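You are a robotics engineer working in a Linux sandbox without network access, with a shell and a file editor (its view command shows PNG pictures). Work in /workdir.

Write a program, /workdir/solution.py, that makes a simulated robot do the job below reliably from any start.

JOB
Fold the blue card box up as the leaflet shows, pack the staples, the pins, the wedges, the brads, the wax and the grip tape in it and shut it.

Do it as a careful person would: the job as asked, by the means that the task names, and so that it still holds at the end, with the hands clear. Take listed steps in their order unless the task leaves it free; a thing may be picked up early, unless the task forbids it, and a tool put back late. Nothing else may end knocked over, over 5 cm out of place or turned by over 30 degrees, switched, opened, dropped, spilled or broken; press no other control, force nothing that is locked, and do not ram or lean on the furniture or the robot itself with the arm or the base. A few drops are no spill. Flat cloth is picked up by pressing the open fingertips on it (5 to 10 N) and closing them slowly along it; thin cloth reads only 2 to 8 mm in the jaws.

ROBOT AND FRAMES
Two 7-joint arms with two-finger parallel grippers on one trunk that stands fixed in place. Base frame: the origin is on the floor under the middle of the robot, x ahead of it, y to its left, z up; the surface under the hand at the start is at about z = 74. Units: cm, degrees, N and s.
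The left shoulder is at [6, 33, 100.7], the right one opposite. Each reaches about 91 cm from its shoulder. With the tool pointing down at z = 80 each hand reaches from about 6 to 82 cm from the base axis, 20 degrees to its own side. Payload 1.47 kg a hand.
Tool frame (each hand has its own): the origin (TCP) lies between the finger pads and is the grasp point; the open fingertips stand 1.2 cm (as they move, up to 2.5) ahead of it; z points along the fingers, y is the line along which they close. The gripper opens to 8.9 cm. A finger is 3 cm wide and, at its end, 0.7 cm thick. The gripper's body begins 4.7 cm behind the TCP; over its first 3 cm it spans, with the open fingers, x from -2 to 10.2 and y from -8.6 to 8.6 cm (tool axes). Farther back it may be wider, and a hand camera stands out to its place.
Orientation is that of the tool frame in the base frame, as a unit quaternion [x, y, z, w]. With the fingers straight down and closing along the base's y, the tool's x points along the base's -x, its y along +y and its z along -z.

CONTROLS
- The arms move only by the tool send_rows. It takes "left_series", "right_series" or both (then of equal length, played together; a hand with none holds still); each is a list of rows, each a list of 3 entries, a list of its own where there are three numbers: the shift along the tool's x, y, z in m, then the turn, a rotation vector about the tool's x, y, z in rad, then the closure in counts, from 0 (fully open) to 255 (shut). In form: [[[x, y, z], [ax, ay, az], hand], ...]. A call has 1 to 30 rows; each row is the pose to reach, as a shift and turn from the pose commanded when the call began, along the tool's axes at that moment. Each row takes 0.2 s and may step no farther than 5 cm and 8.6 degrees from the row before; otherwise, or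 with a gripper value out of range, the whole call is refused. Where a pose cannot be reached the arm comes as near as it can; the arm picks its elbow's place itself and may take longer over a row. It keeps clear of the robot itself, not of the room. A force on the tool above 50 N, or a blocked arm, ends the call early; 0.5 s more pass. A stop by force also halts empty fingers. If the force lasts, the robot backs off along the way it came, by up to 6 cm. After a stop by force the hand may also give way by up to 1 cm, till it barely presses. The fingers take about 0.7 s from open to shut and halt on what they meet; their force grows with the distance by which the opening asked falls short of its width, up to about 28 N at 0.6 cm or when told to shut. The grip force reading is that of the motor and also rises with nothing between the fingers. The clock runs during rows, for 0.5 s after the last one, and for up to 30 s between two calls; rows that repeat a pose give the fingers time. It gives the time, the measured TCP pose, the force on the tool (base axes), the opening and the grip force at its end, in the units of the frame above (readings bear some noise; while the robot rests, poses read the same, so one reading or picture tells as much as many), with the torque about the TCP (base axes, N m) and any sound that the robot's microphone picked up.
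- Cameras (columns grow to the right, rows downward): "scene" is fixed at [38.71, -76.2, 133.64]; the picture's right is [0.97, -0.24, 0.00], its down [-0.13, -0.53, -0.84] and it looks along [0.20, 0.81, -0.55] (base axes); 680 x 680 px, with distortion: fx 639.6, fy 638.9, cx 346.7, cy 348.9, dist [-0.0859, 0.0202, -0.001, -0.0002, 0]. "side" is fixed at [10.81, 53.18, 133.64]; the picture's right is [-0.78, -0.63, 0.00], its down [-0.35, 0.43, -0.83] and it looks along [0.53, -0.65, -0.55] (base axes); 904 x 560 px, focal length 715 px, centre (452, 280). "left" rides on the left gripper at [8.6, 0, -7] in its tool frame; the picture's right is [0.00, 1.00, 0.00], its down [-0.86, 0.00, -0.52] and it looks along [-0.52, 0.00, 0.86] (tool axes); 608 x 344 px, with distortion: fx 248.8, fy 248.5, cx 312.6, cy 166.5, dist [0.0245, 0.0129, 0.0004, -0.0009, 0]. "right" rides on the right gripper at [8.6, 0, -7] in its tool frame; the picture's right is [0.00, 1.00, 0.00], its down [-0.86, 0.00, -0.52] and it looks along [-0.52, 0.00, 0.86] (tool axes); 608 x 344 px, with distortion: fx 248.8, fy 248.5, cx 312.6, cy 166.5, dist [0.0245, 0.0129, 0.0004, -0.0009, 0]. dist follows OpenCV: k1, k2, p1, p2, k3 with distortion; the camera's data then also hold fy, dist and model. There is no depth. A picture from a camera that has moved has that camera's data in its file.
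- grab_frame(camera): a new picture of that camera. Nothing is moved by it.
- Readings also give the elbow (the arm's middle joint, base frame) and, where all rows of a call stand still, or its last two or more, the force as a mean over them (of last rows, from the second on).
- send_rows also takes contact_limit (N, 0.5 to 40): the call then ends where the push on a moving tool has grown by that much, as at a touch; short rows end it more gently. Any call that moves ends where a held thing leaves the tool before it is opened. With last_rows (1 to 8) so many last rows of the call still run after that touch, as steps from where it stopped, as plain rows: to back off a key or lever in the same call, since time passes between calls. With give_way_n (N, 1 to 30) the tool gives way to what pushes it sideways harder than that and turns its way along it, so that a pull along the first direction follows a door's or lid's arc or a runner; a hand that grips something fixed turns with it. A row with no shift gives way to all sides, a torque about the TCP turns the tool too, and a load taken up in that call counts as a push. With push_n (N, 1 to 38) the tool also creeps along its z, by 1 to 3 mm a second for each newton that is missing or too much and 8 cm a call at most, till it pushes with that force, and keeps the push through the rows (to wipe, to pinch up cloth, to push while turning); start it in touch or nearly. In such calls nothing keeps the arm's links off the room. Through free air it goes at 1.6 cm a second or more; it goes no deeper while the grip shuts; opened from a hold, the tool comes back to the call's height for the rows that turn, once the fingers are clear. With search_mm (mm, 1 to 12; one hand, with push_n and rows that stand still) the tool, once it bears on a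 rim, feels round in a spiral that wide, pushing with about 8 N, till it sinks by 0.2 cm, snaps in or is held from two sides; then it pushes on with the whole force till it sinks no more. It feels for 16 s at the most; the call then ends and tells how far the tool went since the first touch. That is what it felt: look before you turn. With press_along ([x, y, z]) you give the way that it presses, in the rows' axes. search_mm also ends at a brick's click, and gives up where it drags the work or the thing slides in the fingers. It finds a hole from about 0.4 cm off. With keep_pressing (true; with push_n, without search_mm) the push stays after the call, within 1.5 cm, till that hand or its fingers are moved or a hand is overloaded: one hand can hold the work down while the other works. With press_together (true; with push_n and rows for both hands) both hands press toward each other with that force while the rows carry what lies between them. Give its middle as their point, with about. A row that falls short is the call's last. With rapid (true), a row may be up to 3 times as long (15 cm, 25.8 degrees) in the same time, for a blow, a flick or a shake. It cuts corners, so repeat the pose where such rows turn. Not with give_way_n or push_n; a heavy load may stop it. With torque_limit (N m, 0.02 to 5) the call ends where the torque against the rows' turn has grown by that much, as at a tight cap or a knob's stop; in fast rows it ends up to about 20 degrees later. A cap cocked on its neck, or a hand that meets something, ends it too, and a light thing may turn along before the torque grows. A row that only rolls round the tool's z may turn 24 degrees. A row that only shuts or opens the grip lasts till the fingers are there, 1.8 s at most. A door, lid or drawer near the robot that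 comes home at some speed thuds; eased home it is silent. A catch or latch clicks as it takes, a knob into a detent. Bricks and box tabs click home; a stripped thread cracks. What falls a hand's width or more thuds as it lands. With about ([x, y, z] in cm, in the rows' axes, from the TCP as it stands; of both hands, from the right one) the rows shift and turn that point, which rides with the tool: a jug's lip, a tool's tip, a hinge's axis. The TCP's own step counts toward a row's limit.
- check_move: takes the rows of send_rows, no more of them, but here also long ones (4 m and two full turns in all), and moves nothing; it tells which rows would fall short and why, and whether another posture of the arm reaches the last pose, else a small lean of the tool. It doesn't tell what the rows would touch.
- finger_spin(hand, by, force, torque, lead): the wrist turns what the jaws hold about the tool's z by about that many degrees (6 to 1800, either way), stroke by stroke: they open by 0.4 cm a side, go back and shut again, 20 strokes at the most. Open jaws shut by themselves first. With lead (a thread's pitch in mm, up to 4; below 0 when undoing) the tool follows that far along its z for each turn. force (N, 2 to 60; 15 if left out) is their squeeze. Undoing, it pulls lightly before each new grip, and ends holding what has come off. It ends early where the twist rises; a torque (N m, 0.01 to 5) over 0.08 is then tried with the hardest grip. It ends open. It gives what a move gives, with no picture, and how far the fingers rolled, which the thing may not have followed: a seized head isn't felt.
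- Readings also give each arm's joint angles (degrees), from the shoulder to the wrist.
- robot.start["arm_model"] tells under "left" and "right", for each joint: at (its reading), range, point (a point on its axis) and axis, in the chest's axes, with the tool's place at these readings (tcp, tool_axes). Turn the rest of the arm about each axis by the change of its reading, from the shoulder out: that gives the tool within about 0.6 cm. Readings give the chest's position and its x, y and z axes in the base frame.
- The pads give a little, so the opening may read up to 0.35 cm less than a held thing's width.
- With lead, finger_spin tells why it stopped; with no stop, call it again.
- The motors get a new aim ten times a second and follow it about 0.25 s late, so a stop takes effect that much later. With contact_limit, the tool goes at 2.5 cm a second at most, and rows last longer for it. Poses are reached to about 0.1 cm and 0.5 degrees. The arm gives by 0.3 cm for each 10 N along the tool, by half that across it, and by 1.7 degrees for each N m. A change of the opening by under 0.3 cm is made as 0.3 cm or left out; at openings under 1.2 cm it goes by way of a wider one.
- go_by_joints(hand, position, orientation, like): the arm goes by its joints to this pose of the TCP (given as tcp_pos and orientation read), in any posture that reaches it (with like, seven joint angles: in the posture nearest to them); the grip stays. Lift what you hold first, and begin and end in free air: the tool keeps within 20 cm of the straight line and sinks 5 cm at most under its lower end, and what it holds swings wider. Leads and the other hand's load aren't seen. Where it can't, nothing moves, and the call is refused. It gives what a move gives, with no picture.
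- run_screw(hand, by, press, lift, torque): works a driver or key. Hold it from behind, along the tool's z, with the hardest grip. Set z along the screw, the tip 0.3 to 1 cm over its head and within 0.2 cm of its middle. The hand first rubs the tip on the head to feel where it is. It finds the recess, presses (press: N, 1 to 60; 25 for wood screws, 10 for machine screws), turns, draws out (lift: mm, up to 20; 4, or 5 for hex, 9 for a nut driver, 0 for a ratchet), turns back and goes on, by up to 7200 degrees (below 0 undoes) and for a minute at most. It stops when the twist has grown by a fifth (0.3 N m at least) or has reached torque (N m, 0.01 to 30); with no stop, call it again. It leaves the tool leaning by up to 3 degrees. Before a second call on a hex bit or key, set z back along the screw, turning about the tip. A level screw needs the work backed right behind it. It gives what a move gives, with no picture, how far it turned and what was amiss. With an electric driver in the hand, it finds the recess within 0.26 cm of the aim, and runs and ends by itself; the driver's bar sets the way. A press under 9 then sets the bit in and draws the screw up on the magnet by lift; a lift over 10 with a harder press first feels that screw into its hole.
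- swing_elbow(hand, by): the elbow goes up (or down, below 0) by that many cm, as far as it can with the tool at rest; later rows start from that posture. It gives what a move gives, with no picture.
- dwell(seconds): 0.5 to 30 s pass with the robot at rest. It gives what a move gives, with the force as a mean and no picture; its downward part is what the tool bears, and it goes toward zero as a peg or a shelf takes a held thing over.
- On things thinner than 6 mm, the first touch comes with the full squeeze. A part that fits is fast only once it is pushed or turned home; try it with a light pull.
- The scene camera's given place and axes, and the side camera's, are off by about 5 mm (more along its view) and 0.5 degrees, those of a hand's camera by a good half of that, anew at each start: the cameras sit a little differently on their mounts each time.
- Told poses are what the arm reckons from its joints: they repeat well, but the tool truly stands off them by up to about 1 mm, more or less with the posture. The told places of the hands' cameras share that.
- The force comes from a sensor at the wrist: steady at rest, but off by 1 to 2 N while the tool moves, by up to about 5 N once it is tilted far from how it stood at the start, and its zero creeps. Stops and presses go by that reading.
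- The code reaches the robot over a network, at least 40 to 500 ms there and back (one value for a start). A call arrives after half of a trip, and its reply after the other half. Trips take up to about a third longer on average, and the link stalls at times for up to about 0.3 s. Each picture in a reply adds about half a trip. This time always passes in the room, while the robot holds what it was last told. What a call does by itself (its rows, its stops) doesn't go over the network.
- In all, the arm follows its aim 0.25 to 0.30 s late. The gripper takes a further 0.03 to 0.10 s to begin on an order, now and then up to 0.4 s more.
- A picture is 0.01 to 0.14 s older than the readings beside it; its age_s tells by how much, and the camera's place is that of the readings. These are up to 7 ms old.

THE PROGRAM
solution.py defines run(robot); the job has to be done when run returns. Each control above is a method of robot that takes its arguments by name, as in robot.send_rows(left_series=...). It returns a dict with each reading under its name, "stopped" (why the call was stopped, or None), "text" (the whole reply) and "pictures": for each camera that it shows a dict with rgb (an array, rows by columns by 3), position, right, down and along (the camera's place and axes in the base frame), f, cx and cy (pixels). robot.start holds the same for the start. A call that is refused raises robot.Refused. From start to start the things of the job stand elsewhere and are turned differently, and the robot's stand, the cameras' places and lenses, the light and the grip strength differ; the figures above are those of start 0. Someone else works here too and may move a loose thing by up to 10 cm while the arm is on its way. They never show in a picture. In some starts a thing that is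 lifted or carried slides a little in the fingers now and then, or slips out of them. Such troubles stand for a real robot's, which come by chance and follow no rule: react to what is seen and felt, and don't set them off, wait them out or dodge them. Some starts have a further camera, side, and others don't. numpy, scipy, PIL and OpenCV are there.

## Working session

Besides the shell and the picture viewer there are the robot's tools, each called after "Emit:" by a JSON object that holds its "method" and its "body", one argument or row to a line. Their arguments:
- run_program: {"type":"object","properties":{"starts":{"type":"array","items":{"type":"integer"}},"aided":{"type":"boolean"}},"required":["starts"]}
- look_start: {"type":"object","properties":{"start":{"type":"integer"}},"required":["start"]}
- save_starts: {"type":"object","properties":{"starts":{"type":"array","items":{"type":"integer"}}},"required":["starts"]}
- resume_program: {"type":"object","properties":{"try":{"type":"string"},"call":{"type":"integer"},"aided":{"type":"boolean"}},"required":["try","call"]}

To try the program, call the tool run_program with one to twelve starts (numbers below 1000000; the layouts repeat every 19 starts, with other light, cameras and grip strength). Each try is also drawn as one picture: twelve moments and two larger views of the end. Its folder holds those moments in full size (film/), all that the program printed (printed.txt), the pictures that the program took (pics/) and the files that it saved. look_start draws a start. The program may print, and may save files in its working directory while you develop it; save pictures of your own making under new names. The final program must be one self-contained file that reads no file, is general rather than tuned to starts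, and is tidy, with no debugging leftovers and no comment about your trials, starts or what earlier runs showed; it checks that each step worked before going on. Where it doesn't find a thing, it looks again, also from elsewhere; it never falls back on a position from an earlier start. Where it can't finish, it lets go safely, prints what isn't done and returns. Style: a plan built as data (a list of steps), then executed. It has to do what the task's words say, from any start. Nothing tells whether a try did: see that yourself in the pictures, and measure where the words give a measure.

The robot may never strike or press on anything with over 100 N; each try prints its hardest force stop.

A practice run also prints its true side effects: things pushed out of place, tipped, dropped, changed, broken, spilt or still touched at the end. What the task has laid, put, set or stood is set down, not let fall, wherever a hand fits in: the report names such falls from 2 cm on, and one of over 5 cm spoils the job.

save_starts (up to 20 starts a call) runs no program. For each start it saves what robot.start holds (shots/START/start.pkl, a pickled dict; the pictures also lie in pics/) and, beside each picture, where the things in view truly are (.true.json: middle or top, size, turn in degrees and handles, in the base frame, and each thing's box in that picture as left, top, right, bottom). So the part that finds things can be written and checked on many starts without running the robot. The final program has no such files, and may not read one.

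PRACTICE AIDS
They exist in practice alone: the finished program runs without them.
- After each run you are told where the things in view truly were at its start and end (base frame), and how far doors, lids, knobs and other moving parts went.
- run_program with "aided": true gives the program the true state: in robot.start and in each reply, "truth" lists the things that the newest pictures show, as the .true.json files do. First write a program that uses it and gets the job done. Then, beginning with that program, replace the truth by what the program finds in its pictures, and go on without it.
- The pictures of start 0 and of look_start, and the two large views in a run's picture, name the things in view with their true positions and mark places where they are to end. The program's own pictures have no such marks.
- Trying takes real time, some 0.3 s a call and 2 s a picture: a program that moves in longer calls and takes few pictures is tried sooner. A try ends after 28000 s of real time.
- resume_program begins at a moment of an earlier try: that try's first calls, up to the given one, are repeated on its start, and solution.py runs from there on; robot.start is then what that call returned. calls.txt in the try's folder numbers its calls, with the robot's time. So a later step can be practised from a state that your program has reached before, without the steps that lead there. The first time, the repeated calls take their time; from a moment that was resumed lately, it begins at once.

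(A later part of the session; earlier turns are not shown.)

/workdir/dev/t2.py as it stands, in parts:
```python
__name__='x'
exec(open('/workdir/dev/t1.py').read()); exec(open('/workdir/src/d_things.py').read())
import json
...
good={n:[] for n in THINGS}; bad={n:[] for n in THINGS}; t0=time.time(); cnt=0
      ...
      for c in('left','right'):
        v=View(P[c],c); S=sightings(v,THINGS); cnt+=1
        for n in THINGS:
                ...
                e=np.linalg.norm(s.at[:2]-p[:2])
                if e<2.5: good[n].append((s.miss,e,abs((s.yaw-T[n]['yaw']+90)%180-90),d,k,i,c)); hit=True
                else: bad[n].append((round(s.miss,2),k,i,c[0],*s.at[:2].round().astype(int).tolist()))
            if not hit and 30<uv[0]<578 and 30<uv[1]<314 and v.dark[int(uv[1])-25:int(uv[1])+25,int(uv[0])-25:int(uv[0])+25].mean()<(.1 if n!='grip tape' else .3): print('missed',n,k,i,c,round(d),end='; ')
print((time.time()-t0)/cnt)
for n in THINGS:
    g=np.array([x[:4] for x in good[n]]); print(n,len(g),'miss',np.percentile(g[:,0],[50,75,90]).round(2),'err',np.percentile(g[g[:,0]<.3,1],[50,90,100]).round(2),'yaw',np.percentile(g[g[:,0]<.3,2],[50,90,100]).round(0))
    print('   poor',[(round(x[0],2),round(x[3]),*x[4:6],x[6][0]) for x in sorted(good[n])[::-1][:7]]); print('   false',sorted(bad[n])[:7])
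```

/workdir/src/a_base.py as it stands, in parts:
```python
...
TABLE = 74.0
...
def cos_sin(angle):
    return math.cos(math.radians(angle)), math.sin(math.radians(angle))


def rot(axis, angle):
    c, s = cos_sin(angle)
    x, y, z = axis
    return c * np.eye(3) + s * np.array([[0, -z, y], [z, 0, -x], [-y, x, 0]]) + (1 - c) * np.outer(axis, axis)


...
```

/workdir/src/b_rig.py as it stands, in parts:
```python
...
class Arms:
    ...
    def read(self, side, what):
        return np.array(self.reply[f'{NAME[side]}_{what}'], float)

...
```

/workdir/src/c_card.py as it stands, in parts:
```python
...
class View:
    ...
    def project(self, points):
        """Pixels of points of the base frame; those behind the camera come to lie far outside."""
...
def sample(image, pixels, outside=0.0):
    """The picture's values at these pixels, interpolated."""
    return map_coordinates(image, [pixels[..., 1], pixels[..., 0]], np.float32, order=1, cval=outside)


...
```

```bash
cd /workdir/src; cat > d_things.py <<'E'


# ---------------------------------------------------------------------------- the six things

HEIGHT = 1.8
DISC = np.array([cos_sin(angle) for angle in range(0, 360, 15)])
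BORDER = DISC / np.abs(DISC / (2.1, 1.4)).max(1, keepdims=True)

# Each thing shows as a `patch` of some `size`.  Along its `ring` it has a `tint`: how much redder and
# bluer than the table it is there.  The fingers grip it by its `width` and set it down at its `slot`.
Thing = namedtuple('Thing', 'patch size ring tint width slot')
THINGS = {
    'staples': Thing('white', (3.7, 2.3), BORDER, (0.42, 0.12), 3.2, (3.0, 5.1)),
    'pins': Thing('white', (4.6, 3.2), BORDER, (-0.15, 0.23), 3.2, (3.0, -5.1)),
    'wedges': Thing('white', (3.6, 2.2), BORDER, (0.02, -0.38), 3.2, (-2.4, 5.1)),
    'brads': Thing('white', (4.0, 2.6), BORDER, (-0.32, 0.02), 3.2, (-2.4, -5.1)),
    'wax': Thing('orange', (3.1, 3.1), DISC * 1.1, (0.22, -0.26), 4.0, (3.0, 0.0)),
    'grip tape': Thing('black', (4.0, 4.0), DISC * 1.7, (-0.09, 0.2), 4.0, (-2.4, 0.0)),
}
Sighting = namedtuple('Sighting', 'doubt at yaw')


def tints(view):
    """How much redder, bluer and brighter than the table's wood each pixel is, as logarithms."""
    red, green, blue = np.moveaxis(np.log(cv2.GaussianBlur(view.rgb, (0, 0), 0.7) + 10), 2, 0)
    wood = (np.abs(red - green - 0.22) < 0.16) & (np.abs(green - blue - 0.33) < 0.2) & ~view.dark
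    return [value - np.median(value[wood] if wood.any() else value) for value in (red - green, blue - green, green)]


def on_level(view, pixels, height):
    """The points at this height over the table that the pixels show."""
    lens = view.picture
    matrix = np.array([[lens['f'], 0, lens['cx']], [0, lens['f'], lens['cy']], [0, 0, 1]])
    flat = cv2.undistortPoints(np.asarray(pixels, float).reshape(-1, 1, 2), matrix, lens.get('dist'))[:, 0]
    rays = np.pad(flat, ((0, 0), (0, 1)), constant_values=1) @ view.axes.T
    return view.eye + rays * (TABLE + height - view.eye[2]) / np.minimum(rays[:, 2:], -0.05)


def patches(view, mask, height):
    """The middle, size and direction of each whole patch of a mask, taken to lie at this height."""
    mask = cv2.morphologyEx(mask.astype(np.uint8), cv2.MORPH_CLOSE, np.ones((3, 3), np.uint8))
    mask = cv2.morphologyEx(mask, cv2.MORPH_OPEN, np.ones((3, 3), np.uint8))
    for contour in cv2.findContours(mask, cv2.RETR_LIST, cv2.CHAIN_APPROX_SIMPLE)[0]:
        whole = np.all((contour > 1) & (contour < np.array(mask.shape[::-1]) - 2))
        if whole and cv2.contourArea(contour, oriented=True) < -40:
            middle, size, yaw = cv2.minAreaRect(on_level(view, contour, height)[:, :2].astype(np.float32))
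            yield np.array([*middle, TABLE + height]), np.sort(size)[::-1], yaw + 90 * (size[0] < size[1])


def sightings(view, level=0.0):
    """The places where a picture may show each thing, if that stands `level` cm over the table."""
    red, blue, bright = tints(view)
    masks = {'white': (np.abs(blue - 0.27) < 0.18) & (np.abs(red + 0.16) < 0.21) & (bright > 0),
             'orange': (red - blue > 0.14) & (red > -0.02) & (blue < -0.07) & (bright > -0.4),
             'black': (bright < -0.5) & (blue > 0.08) & (red > -0.33)}
    shapes = {patch: list(patches(view, mask, level + HEIGHT / (2 if patch == 'black' else 1))) for patch, mask in masks.items()}
    found = {name: [] for name in THINGS}
    for name, thing in THINGS.items():
        for middle, size, yaw in shapes[thing.patch]:
            middle = np.array([*middle[:2], TABLE + level + HEIGHT])
            ring = np.pad(thing.ring, ((0, 0), (0, 1))) @ rot(Z, yaw).T
            tint = [np.median(sample(image, view.project(middle + ring))) for image in (red, blue)]
            off_size, off_tint = size - thing.size, np.subtract(tint, thing.tint)
            if thing.patch == 'black':
                # Seen at a slant the roll's side draws the patch out; its core is as brown as the table.
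                slant = np.linalg.norm((middle - view.eye)[:2]) / (view.eye - middle)[2]
                off_size[0] -= HEIGHT * slant
                off_tint = [*off_tint, 2 * max(0, np.median(sample(blue, view.project(middle + 0.5 * ring))))]
            doubt = math.hypot(np.linalg.norm(off_size) / 0.9, np.linalg.norm(off_tint) / 0.28)
            if doubt < 2:
                found[name].append(Sighting(doubt, middle, yaw))
    return found
E
sed -i '/^from scipy.optimize import minimize/d' a_base.py
cd ../dev; python3 - <<'E'
s=open('t2.py').read()
s=s.replace("sightings(v,THINGS)","sightings(v)").replace("s.miss","s.doubt").replace("g[:,0]<.3","g[:,0]<1")
open('t2.py','w').write(s)
E
python3 t2.py | sed 's/np.float64//g'
```

```text
missed grip tape 0 2 right 54; missed grip tape 3 1 left 42; missed staples 10 2 left 29; missed pins 11 2 left 56; missed wax 13 0 right 47; missed grip tape 13 1 left 42; missed wax 13 1 right 48; missed wax 14 2 left 61; missed staples 16 0 right 55; 0.020719661269077035
staples 58 miss [0.59 0.76 1.03] err [0.33 0.57 0.94] yaw [0. 1. 7.]
   poor [(1.99, 50, 8, 2, 'r'), (1.74, 48, 11, 2, 'r'), (1.49, 54, 13, 2, 'r'), (1.39, 27, 14, 2, 'l'), (1.12, 49, 14, 2, 'r'), (1.08, 51, 10, 2, 'r'), (1.0, 46, 3, 2, 'r')]
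   false [(1.64, 3, 3, 'r', 32, -41), (1.64, 13, 3, 'r', 54, -39), (1.66, 3, 2, 'l', 59, -74), (1.73, 14, 0, 'r', 67, -64), (1.74, 1, 0, 'r', 63, -59), (1.76, 0, 0, 'r', 63, -69), (1.77, 2, 0, 'r', 63, -59)]
pins 46 miss [0.57 0.82 1.11] err [0.33 0.71 1.37] yaw [0. 2. 3.]
   poor [(1.42, 59, 10, 2, 'l'), (1.35, 50, 18, 2, 'l'), (1.26, 55, 8, 0, 'l'), (1.25, 51, 17, 0, 'r'), (1.24, 34, 8, 2, 'r'), (0.98, 67, 13, 0, 'l'), (0.92, 47, 0, 0, 'r')]
   false [(0.56, 8, 3, 'r', 24, -14), (0.58, 10, 3, 'l', 23, 44), (0.64, 13, 0, 'r', 62, -34), (0.77, 12, 0, 'l', 113, -15), (0.78, 11, 2, 'l', 37, -18), (0.81, 14, 2, 'l', 39, -19), (0.83, 13, 0, 'l', 62, -35)]
wedges 56 miss [0.47 0.77 1.18] err [0.36 0.57 1.21] yaw [1. 2. 4.]
   poor [(1.4, 48, 13, 2, 'r'), (1.3, 52, 3, 2, 'r'), (1.29, 52, 8, 2, 'r'), (1.26, 51, 11, 2, 'r'), (1.23, 48, 2, 0, 'r'), (1.21, 50, 1, 0, 'l'), (1.14, 65, 12, 0, 'r')]
   false [(1.46, 13, 3, 'r', 54, -39), (1.61, 3, 3, 'r', 32, -41), (1.62, 2, 0, 'r', 63, -59), (1.66, 1, 0, 'r', 63, -59), (1.67, 0, 0, 'r', 63, -69), (1.68, 14, 0, 'r', 67, -64), (1.71, 11, 0, 'r', 57, -59)]
brads 55 miss [0.46 0.54 0.64] err [0.38 0.75 1.22] yaw [0. 1. 2.]
   poor [(0.9, 47, 14, 2, 'l'), (0.84, 25, 18, 2, 'r'), (0.81, 48, 11, 2, 'l'), (0.75, 51, 13, 0, 'r'), (0.65, 61, 6, 0, 'l'), (0.65, 56, 16, 0, 'l'), (0.63, 56, 15, 0, 'l')]
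   false [(1.05, 3, 3, 'r', 24, -27), (1.1, 8, 3, 'l', 48, 37), (1.11, 3, 2, 'l', 59, -74), (1.12, 3, 3, 'r', 32, -41), (1.27, 11, 1, 'l', 25, 1), (1.29, 10, 3, 'l', 23, 44), (1.31, 11, 0, 'r', 107, 15)]
wax 54 miss [0.44 0.61 0.86] err [0.34 0.65 1.43] yaw [42. 82. 89.]
   poor [(1.87, 48, 18, 1, 'l'), (1.12, 44, 0, 1, 'l'), (1.1, 52, 0, 0, 'r'), (0.97, 49, 0, 3, 'r'), (0.9, 50, 8, 2, 'l'), (0.88, 47, 14, 1, 'r'), (0.83, 25, 10, 2, 'r')]
   false [(0.97, 0, 0, 'r', 48, -49), (1.0, 0, 0, 'r', 47, -69), (1.05, 18, 1, 'r', 38, -55), (1.07, 5, 0, 'r', 43, -49), (1.07, 14, 1, 'r', 53, -43), (1.08, 3, 1, 'r', 43, -54), (1.12, 12, 0, 'r', 48, -54)]
grip tape 43 miss [0.66 1.26 1.77] err [0.3  0.7  0.85] yaw [57. 80. 84.]
   poor [(1.97, 46, 13, 0, 'l'), (1.91, 53, 3, 2, 'r'), (1.91, 56, 2, 0, 'r'), (1.8, 67, 0, 0, 'r'), (1.79, 60, 13, 0, 'r'), (1.69, 43, 8, 1, 'l'), (1.55, 47, 6, 0, 'l')]
   false [(1.22, 4, 0, 'r', 84, -28), (1.36, 18, 0, 'l', 32, 40), (1.63, 0, 0, 'l', 94, 18), (1.63, 17, 0, 'l', 90, 28), (1.71, 13, 1, 'l', 42, 57), (1.81, 0, 3, 'l', 47, 16), (1.94, 16, 0, 'r', 38, 13)]
```

```bash
cd /workdir/dev; cat > /tmp/t.py <<'E'
src=open('/workdir/dev/t2.py').read()
src=src.replace("exec(open('/workdir/src/d_things.py').read())","exec(open('/workdir/src/d_things.py').read().replace('doubt at yaw','doubt at yaw size tint lum').replace('middle, yaw))','middle, yaw,size,tint,np.median(sample(bright, view.project(middle + ring)))))'))")
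src=src.replace("d,k,i,c)); hit","d,k,i,c,[*s.size,*s.tint,s.lum])); hit").replace("*s.at[:2].round().astype(int).tolist()))","*s.at[:2].round().astype(int).tolist(),*np.round([*s.size,*s.tint,s.lum],2).tolist()))")
exec(src.split("print((time")[0]); print()
for n in THINGS:
    for lo,hi in((0,32),(32,45)):
        g=np.array([x[-1] for x in good[n] if lo<x[3]<hi]); print(n,len(g),np.percentile(g,[5,50,95],axis=0).T.round(2).tolist())
    if n in('wax','pins','grip tape'): print('   ',*sorted(bad[n])[:6],sep='\n    ')
E
python3 /tmp/t.py | sed 's/np.float64//g'
```

```text
missed grip tape 0 2 right 54; missed grip tape 3 1 left 42; missed staples 10 2 left 29; missed pins 11 2 left 56; missed wax 13 0 right 47; missed grip tape 13 1 left 42; missed wax 13 1 right 48; missed wax 14 2 left 61; missed staples 16 0 right 55; 
staples 5 [[3.97, 4.0, 4.02], [2.24, 2.27, 2.3], [0.55, 0.61, 0.77], [0.16, 0.16, 0.18], [-0.69, -0.58, -0.48]]
staples 24 [[3.9, 3.97, 4.05], [2.17, 2.22, 2.29], [0.26, 0.45, 0.62], [0.12, 0.15, 0.2], [-0.71, -0.44, -0.24]]
pins 2 [[4.77, 4.78, 4.8], [3.33, 3.36, 3.39], [-0.16, -0.16, -0.15], [0.23, 0.24, 0.25], [0.45, 0.49, 0.53]]
pins 17 [[4.79, 4.89, 5.35], [3.36, 3.44, 3.64], [-0.17, -0.15, -0.13], [0.2, 0.23, 0.25], [0.38, 0.47, 0.56]]
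   
    (0.56, 8, 3, 'r', 24, -14, 4.38, 3.64, -0.12, 0.2, 0.02)
    (0.58, 10, 3, 'l', 23, 44, 4.79, 2.73, -0.13, 0.2, -0.01)
    (0.64, 13, 0, 'r', 62, -34, 4.42, 2.81, -0.21, 0.13, 0.06)
    (0.77, 12, 0, 'l', 113, -15, 4.18, 3.28, -0.28, 0.34, 0.02)
    (0.78, 11, 2, 'l', 37, -18, 4.63, 2.72, -0.24, 0.1, 0.23)
    (0.81, 14, 2, 'l', 39, -19, 4.73, 2.77, -0.27, 0.1, 0.34)
wedges 4 [[3.76, 3.85, 3.96], [2.05, 2.12, 2.22], [-0.01, 0.01, 0.03], [-0.53, -0.48, -0.43], [0.13, 0.29, 0.45]]
wedges 20 [[3.75, 3.82, 3.95], [1.99, 2.07, 2.14], [-0.04, -0.0, 0.04], [-0.57, -0.39, -0.22], [0.11, 0.26, 0.32]]
brads 4 [[4.15, 4.2, 4.3], [2.43, 2.5, 2.54], [-0.52, -0.42, -0.39], [-0.02, 0.02, 0.04], [0.0, 0.02, 0.1]]
brads 21 [[4.2, 4.3, 4.44], [2.46, 2.56, 2.69], [-0.43, -0.36, -0.27], [0.02, 0.05, 0.08], [-0.0, 0.06, 0.11]]
wax 7 [[2.99, 3.13, 3.32], [2.99, 3.12, 3.27], [0.25, 0.3, 0.36], [-0.43, -0.37, -0.24], [-0.06, 0.0, 0.06]]
wax 18 [[2.78, 3.01, 3.15], [2.68, 2.92, 3.11], [0.14, 0.3, 0.34], [-0.38, -0.28, -0.2], [-0.06, 0.02, 0.09]]
   
    (0.97, 0, 0, 'r', 48, -49, 2.95, 2.85, 0.06, -0.46, 0.1)
    (1.0, 0, 0, 'r', 47, -69, 2.75, 2.55, 0.08, -0.4, -0.12)
    (1.05, 18, 1, 'r', 38, -55, 2.74, 2.67, 0.06, -0.44, 0.07)
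    (1.07, 5, 0, 'r', 43, -49, 2.97, 2.71, 0.03, -0.46, 0.25)
    (1.07, 14, 1, 'r', 53, -43, 2.73, 2.64, 0.05, -0.43, 0.13)
    (1.08, 3, 1, 'r', 43, -54, 2.71, 2.63, 0.05, -0.42, 0.12)
grip tape 1 [[4.3, 4.3, 4.3], [4.22, 4.22, 4.22], [-0.13, -0.13, -0.13], [0.27, 0.27, 0.27], [-0.71, -0.71, -0.71]]
grip tape 20 [[3.99, 4.44, 5.21], [2.95, 4.01, 4.17], [-0.12, -0.08, -0.04], [0.11, 0.21, 0.26], [-0.94, -0.77, -0.57]]
   
    (1.22, 4, 0, 'r', 84, -28, 6.53, 4.0, -0.09, 0.18, -0.45)
    (1.36, 18, 0, 'l', 32, 40, 4.93, 3.97, -0.11, 0.19, -0.49)
    (1.63, 0, 0, 'l', 94, 18, 6.39, 3.02, -0.07, 0.15, -0.47)
    (1.63, 17, 0, 'l', 90, 28, 6.11, 2.94, -0.06, 0.13, -0.51)
    (1.71, 13, 1, 'l', 42, 57, 5.4, 3.22, -0.11, 0.19, -0.5)
    (1.81, 0, 3, 'l', 47, 16, 5.21, 2.98, 0.01, 0.18, -0.28)
```

```bash
cd /workdir/src; python3 - <<'E'
s=open('d_things.py').read()
a=s.index("THINGS = {"); b=s.index("Sighting =")
s=s[:a]+'''THINGS = {
    'staples': Thing('white', (4.0, 2.25), BORDER, (0.55, 0.15), 3.2, (3.0, 5.1)),
    'pins': Thing('white', (4.8, 3.35), BORDER, (-0.15, 0.24), 3.2, (3.0, -5.1)),
    'wedges': Thing('white', (3.85, 2.15), BORDER, (0.0, -0.48), 3.2, (-2.4, 5.1)),
    'brads': Thing('white', (4.15, 2.5), BORDER, (-0.42, 0.03), 3.2, (-2.4, -5.1)),
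    'wax': Thing('orange', (3.1, 3.1), DISC * 1.1, (0.24, -0.3), 4.0, (3.0, 0.0)),
    'grip tape': Thing('black', (4.2, 4.1), DISC * 1.7, (-0.1, 0.22), 4.0, (-2.4, 0.0)),
}
'''+s[b:]
a=s.index("def sightings")
s=s[:a]+'''def sightings(view, level=0.0):
    """The places where a picture may show each thing, if that stands `level` cm over the table."""
    red, blue, bright = tints(view)
    grey = (np.abs(blue - 0.27) < 0.18) & (np.abs(red + 0.16) < 0.21)
    masks = {'white': grey & (bright > 0),
             'orange': (red - blue > 0.14) & (red > -0.02) & (blue < -0.07) & (bright > -0.4),
             'black': (bright < -0.5) & (blue > 0) & (red > -0.33)}
    shapes = {patch: list(patches(view, mask, level + HEIGHT * (0.6 if patch == 'black' else 1))) for patch, mask in masks.items()}
    found = {name: [] for name in THINGS}
    for name, thing in THINGS.items():
        for middle, size, yaw in shapes[thing.patch]:
            top = np.array([*middle, TABLE + level + HEIGHT])

            def along(image, ring):
                return sample(image, view.project(top + np.pad(ring, ((0, 0), (0, 1))) @ rot(Z, yaw).T))

            doubts = [*(size - thing.size) / 0.9,
                      *(np.median([along(red, thing.ring), along(blue, thing.ring)], 1) - thing.tint) / 0.35,
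                      2.5 * along(grey & (bright > -0.7), 4 * DISC).mean()]
            if thing.patch == 'orange':  # A tin has no hole.
                doubts.append(3 * min(0, along(bright, 0.3 * DISC).mean() - along(bright, thing.ring).mean()))
            if thing.patch == 'black':  # A roll's side draws its patch out, and its core is as brown as the table.
                slant = np.linalg.norm((top - view.eye)[:2]) / (view.eye - top)[2]
                doubts[0] -= np.clip(doubts[0], 0, 2 * slant)
                doubts.append(6 * max(0, np.median(along(blue, 0.8 * DISC))))
            if np.linalg.norm(doubts) < 2:
                found[name].append(Sighting(np.linalg.norm(doubts), top, yaw))
    return found
'''
s=s.replace("yield np.array([*middle, TABLE + height]), np.sort","yield middle, np.sort")
open('d_things.py','w').write(s)
E
cd ../dev; python3 t2.py | sed 's/np.float64//g'
```

```text
missed grip tape 3 2 right 53; missed staples 10 2 left 29; missed pins 11 2 left 56; missed wax 13 0 right 47; missed wax 13 1 right 48; missed wax 14 2 left 61; missed staples 16 0 right 55; 0.022983221120612567
staples 57 miss [0.44 0.81 0.97] err [0.32 0.56 0.94] yaw [0. 1. 4.]
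   poor [((1.84), 48, 11, 2, 'r'), ((1.64), 54, 13, 2, 'r'), ((1.5), 49, 14, 2, 'r'), ((1.02), 61, 18, 0, 'r'), ((1.0), 51, 10, 2, 'r'), ((0.98), 46, 3, 1, 'l'), ((0.96), 60, 0, 0, 'r')]
   false [((1.67), 13, 3, 'r', 54, -39), ((1.69), 3, 3, 'r', 32, -41), ((1.76), 3, 2, 'l', 59, -74), ((1.84), 3, 2, 'r', 55, 9), ((1.87), 11, 2, 'l', 24, -40), ((1.9), 6, 0, 'r', 37, -28), ((1.9), 8, 2, 'r', 30, 27)]
pins 47 miss [0.34 0.6  0.99] err [0.34 0.72 1.37] yaw [1. 2. 4.]
   poor [((1.93), 52, 14, 2, 'l'), ((1.23), 50, 18, 2, 'l'), ((1.18), 59, 10, 2, 'l'), ((1.04), 51, 17, 0, 'r'), ((1.0), 55, 8, 0, 'l'), ((0.99), 34, 8, 2, 'r'), ((0.76), 50, 8, 2, 'l')]
   false [((0.78), 8, 3, 'r', 24, -14), ((0.82), 13, 0, 'r', 62, -34), ((0.84), 14, 2, 'l', 39, -19), ((0.87), 11, 2, 'l', 37, -18), ((0.98), 13, 0, 'l', 62, -35), ((0.99), 0, 2, 'l', 68, -28), ((0.99), 3, 0, 'l', 63, -39)]
wedges 56 miss [0.61 0.8  1.21] err [0.36 0.58 1.21] yaw [1. 2. 4.]
   poor [((1.7), 51, 11, 2, 'r'), ((1.41), 48, 13, 2, 'r'), ((1.32), 52, 8, 2, 'r'), ((1.31), 52, 3, 2, 'r'), ((1.28), 50, 1, 0, 'l'), ((1.24), 65, 12, 0, 'r'), ((1.18), 57, 12, 0, 'l')]
   false [((1.41), 13, 3, 'r', 54, -39), ((1.57), 3, 3, 'r', 32, -41), ((1.7), 6, 0, 'r', 37, -28), ((1.71), 6, 0, 'r', 39, -27), ((1.73), 3, 2, 'l', 59, -74), ((1.76), 14, 0, 'r', 67, -64), ((1.77), 0, 0, 'r', 63, -69)]
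brads 55 miss [0.35 0.56 0.63] err [0.38 0.75 1.22] yaw [0. 1. 2.]
   poor [((0.85), 47, 14, 2, 'l'), ((0.8), 51, 13, 0, 'r'), ((0.8), 48, 11, 2, 'l'), ((0.71), 43, 14, 1, 'r'), ((0.64), 52, 3, 2, 'l'), ((0.64), 51, 0, 2, 'l'), ((0.62), 62, 13, 0, 'l')]
   false [((1.2), 3, 3, 'r', 32, -41), ((1.23), 3, 2, 'l', 59, -74), ((1.31), 11, 2, 'l', 24, -40), ((1.35), 3, 3, 'r', 24, -27), ((1.36), 13, 3, 'r', 54, -39), ((1.37), 11, 1, 'l', 25, 1), ((1.4), 3, 2, 'r', 55, 9)]
wax 54 miss [0.36 0.54 0.69] err [0.34 0.66 1.43] yaw [43. 82. 89.]
   poor [((1.82), 48, 18, 1, 'l'), ((1.13), 44, 0, 1, 'l'), ((0.92), 50, 8, 2, 'l'), ((0.88), 47, 14, 1, 'r'), ((0.79), 52, 0, 0, 'r'), ((0.69), 49, 0, 3, 'r'), ((0.69), 35, 13, 3, 'r')]
   false [((1.24), 14, 2, 'l', 53, -42), ((1.27), 10, 2, 'l', 43, -30), ((1.3), 11, 2, 'l', 42, -37), ((1.38), 14, 0, 'r', 53, -44), ((1.54), 18, 0, 'r', 45, 29), ((1.56), 3, 2, 'l', 44, -52), ((1.71), 4, 0, 'r', 39, -39)]
grip tape 45 miss [0.3  0.43 0.84] err [0.39 0.56 0.7 ] yaw [48. 81. 90.]
   poor [((1.07), 61, 11, 1, 'r'), ((0.97), 52, 18, 1, 'l'), ((0.91), 37, 18, 3, 'l'), ((0.9), 56, 14, 1, 'r'), ((0.86), 33, 11, 3, 'l'), ((0.83), 39, 11, 0, 'l'), ((0.78), 45, 11, 1, 'l')]
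   false [((1.29), 11, 1, 'r', 41, 19), ((1.36), 10, 1, 'r', 30, 20), ((1.44), 1, 0, 'r', 45, 25), ((1.46), 0, 3, 'l', 47, 17), ((1.46), 11, 0, 'r', 40, 19), ((1.53), 18, 0, 'r', 64, 26), ((1.55), 7, 0, 'l', 35, 12)]
```

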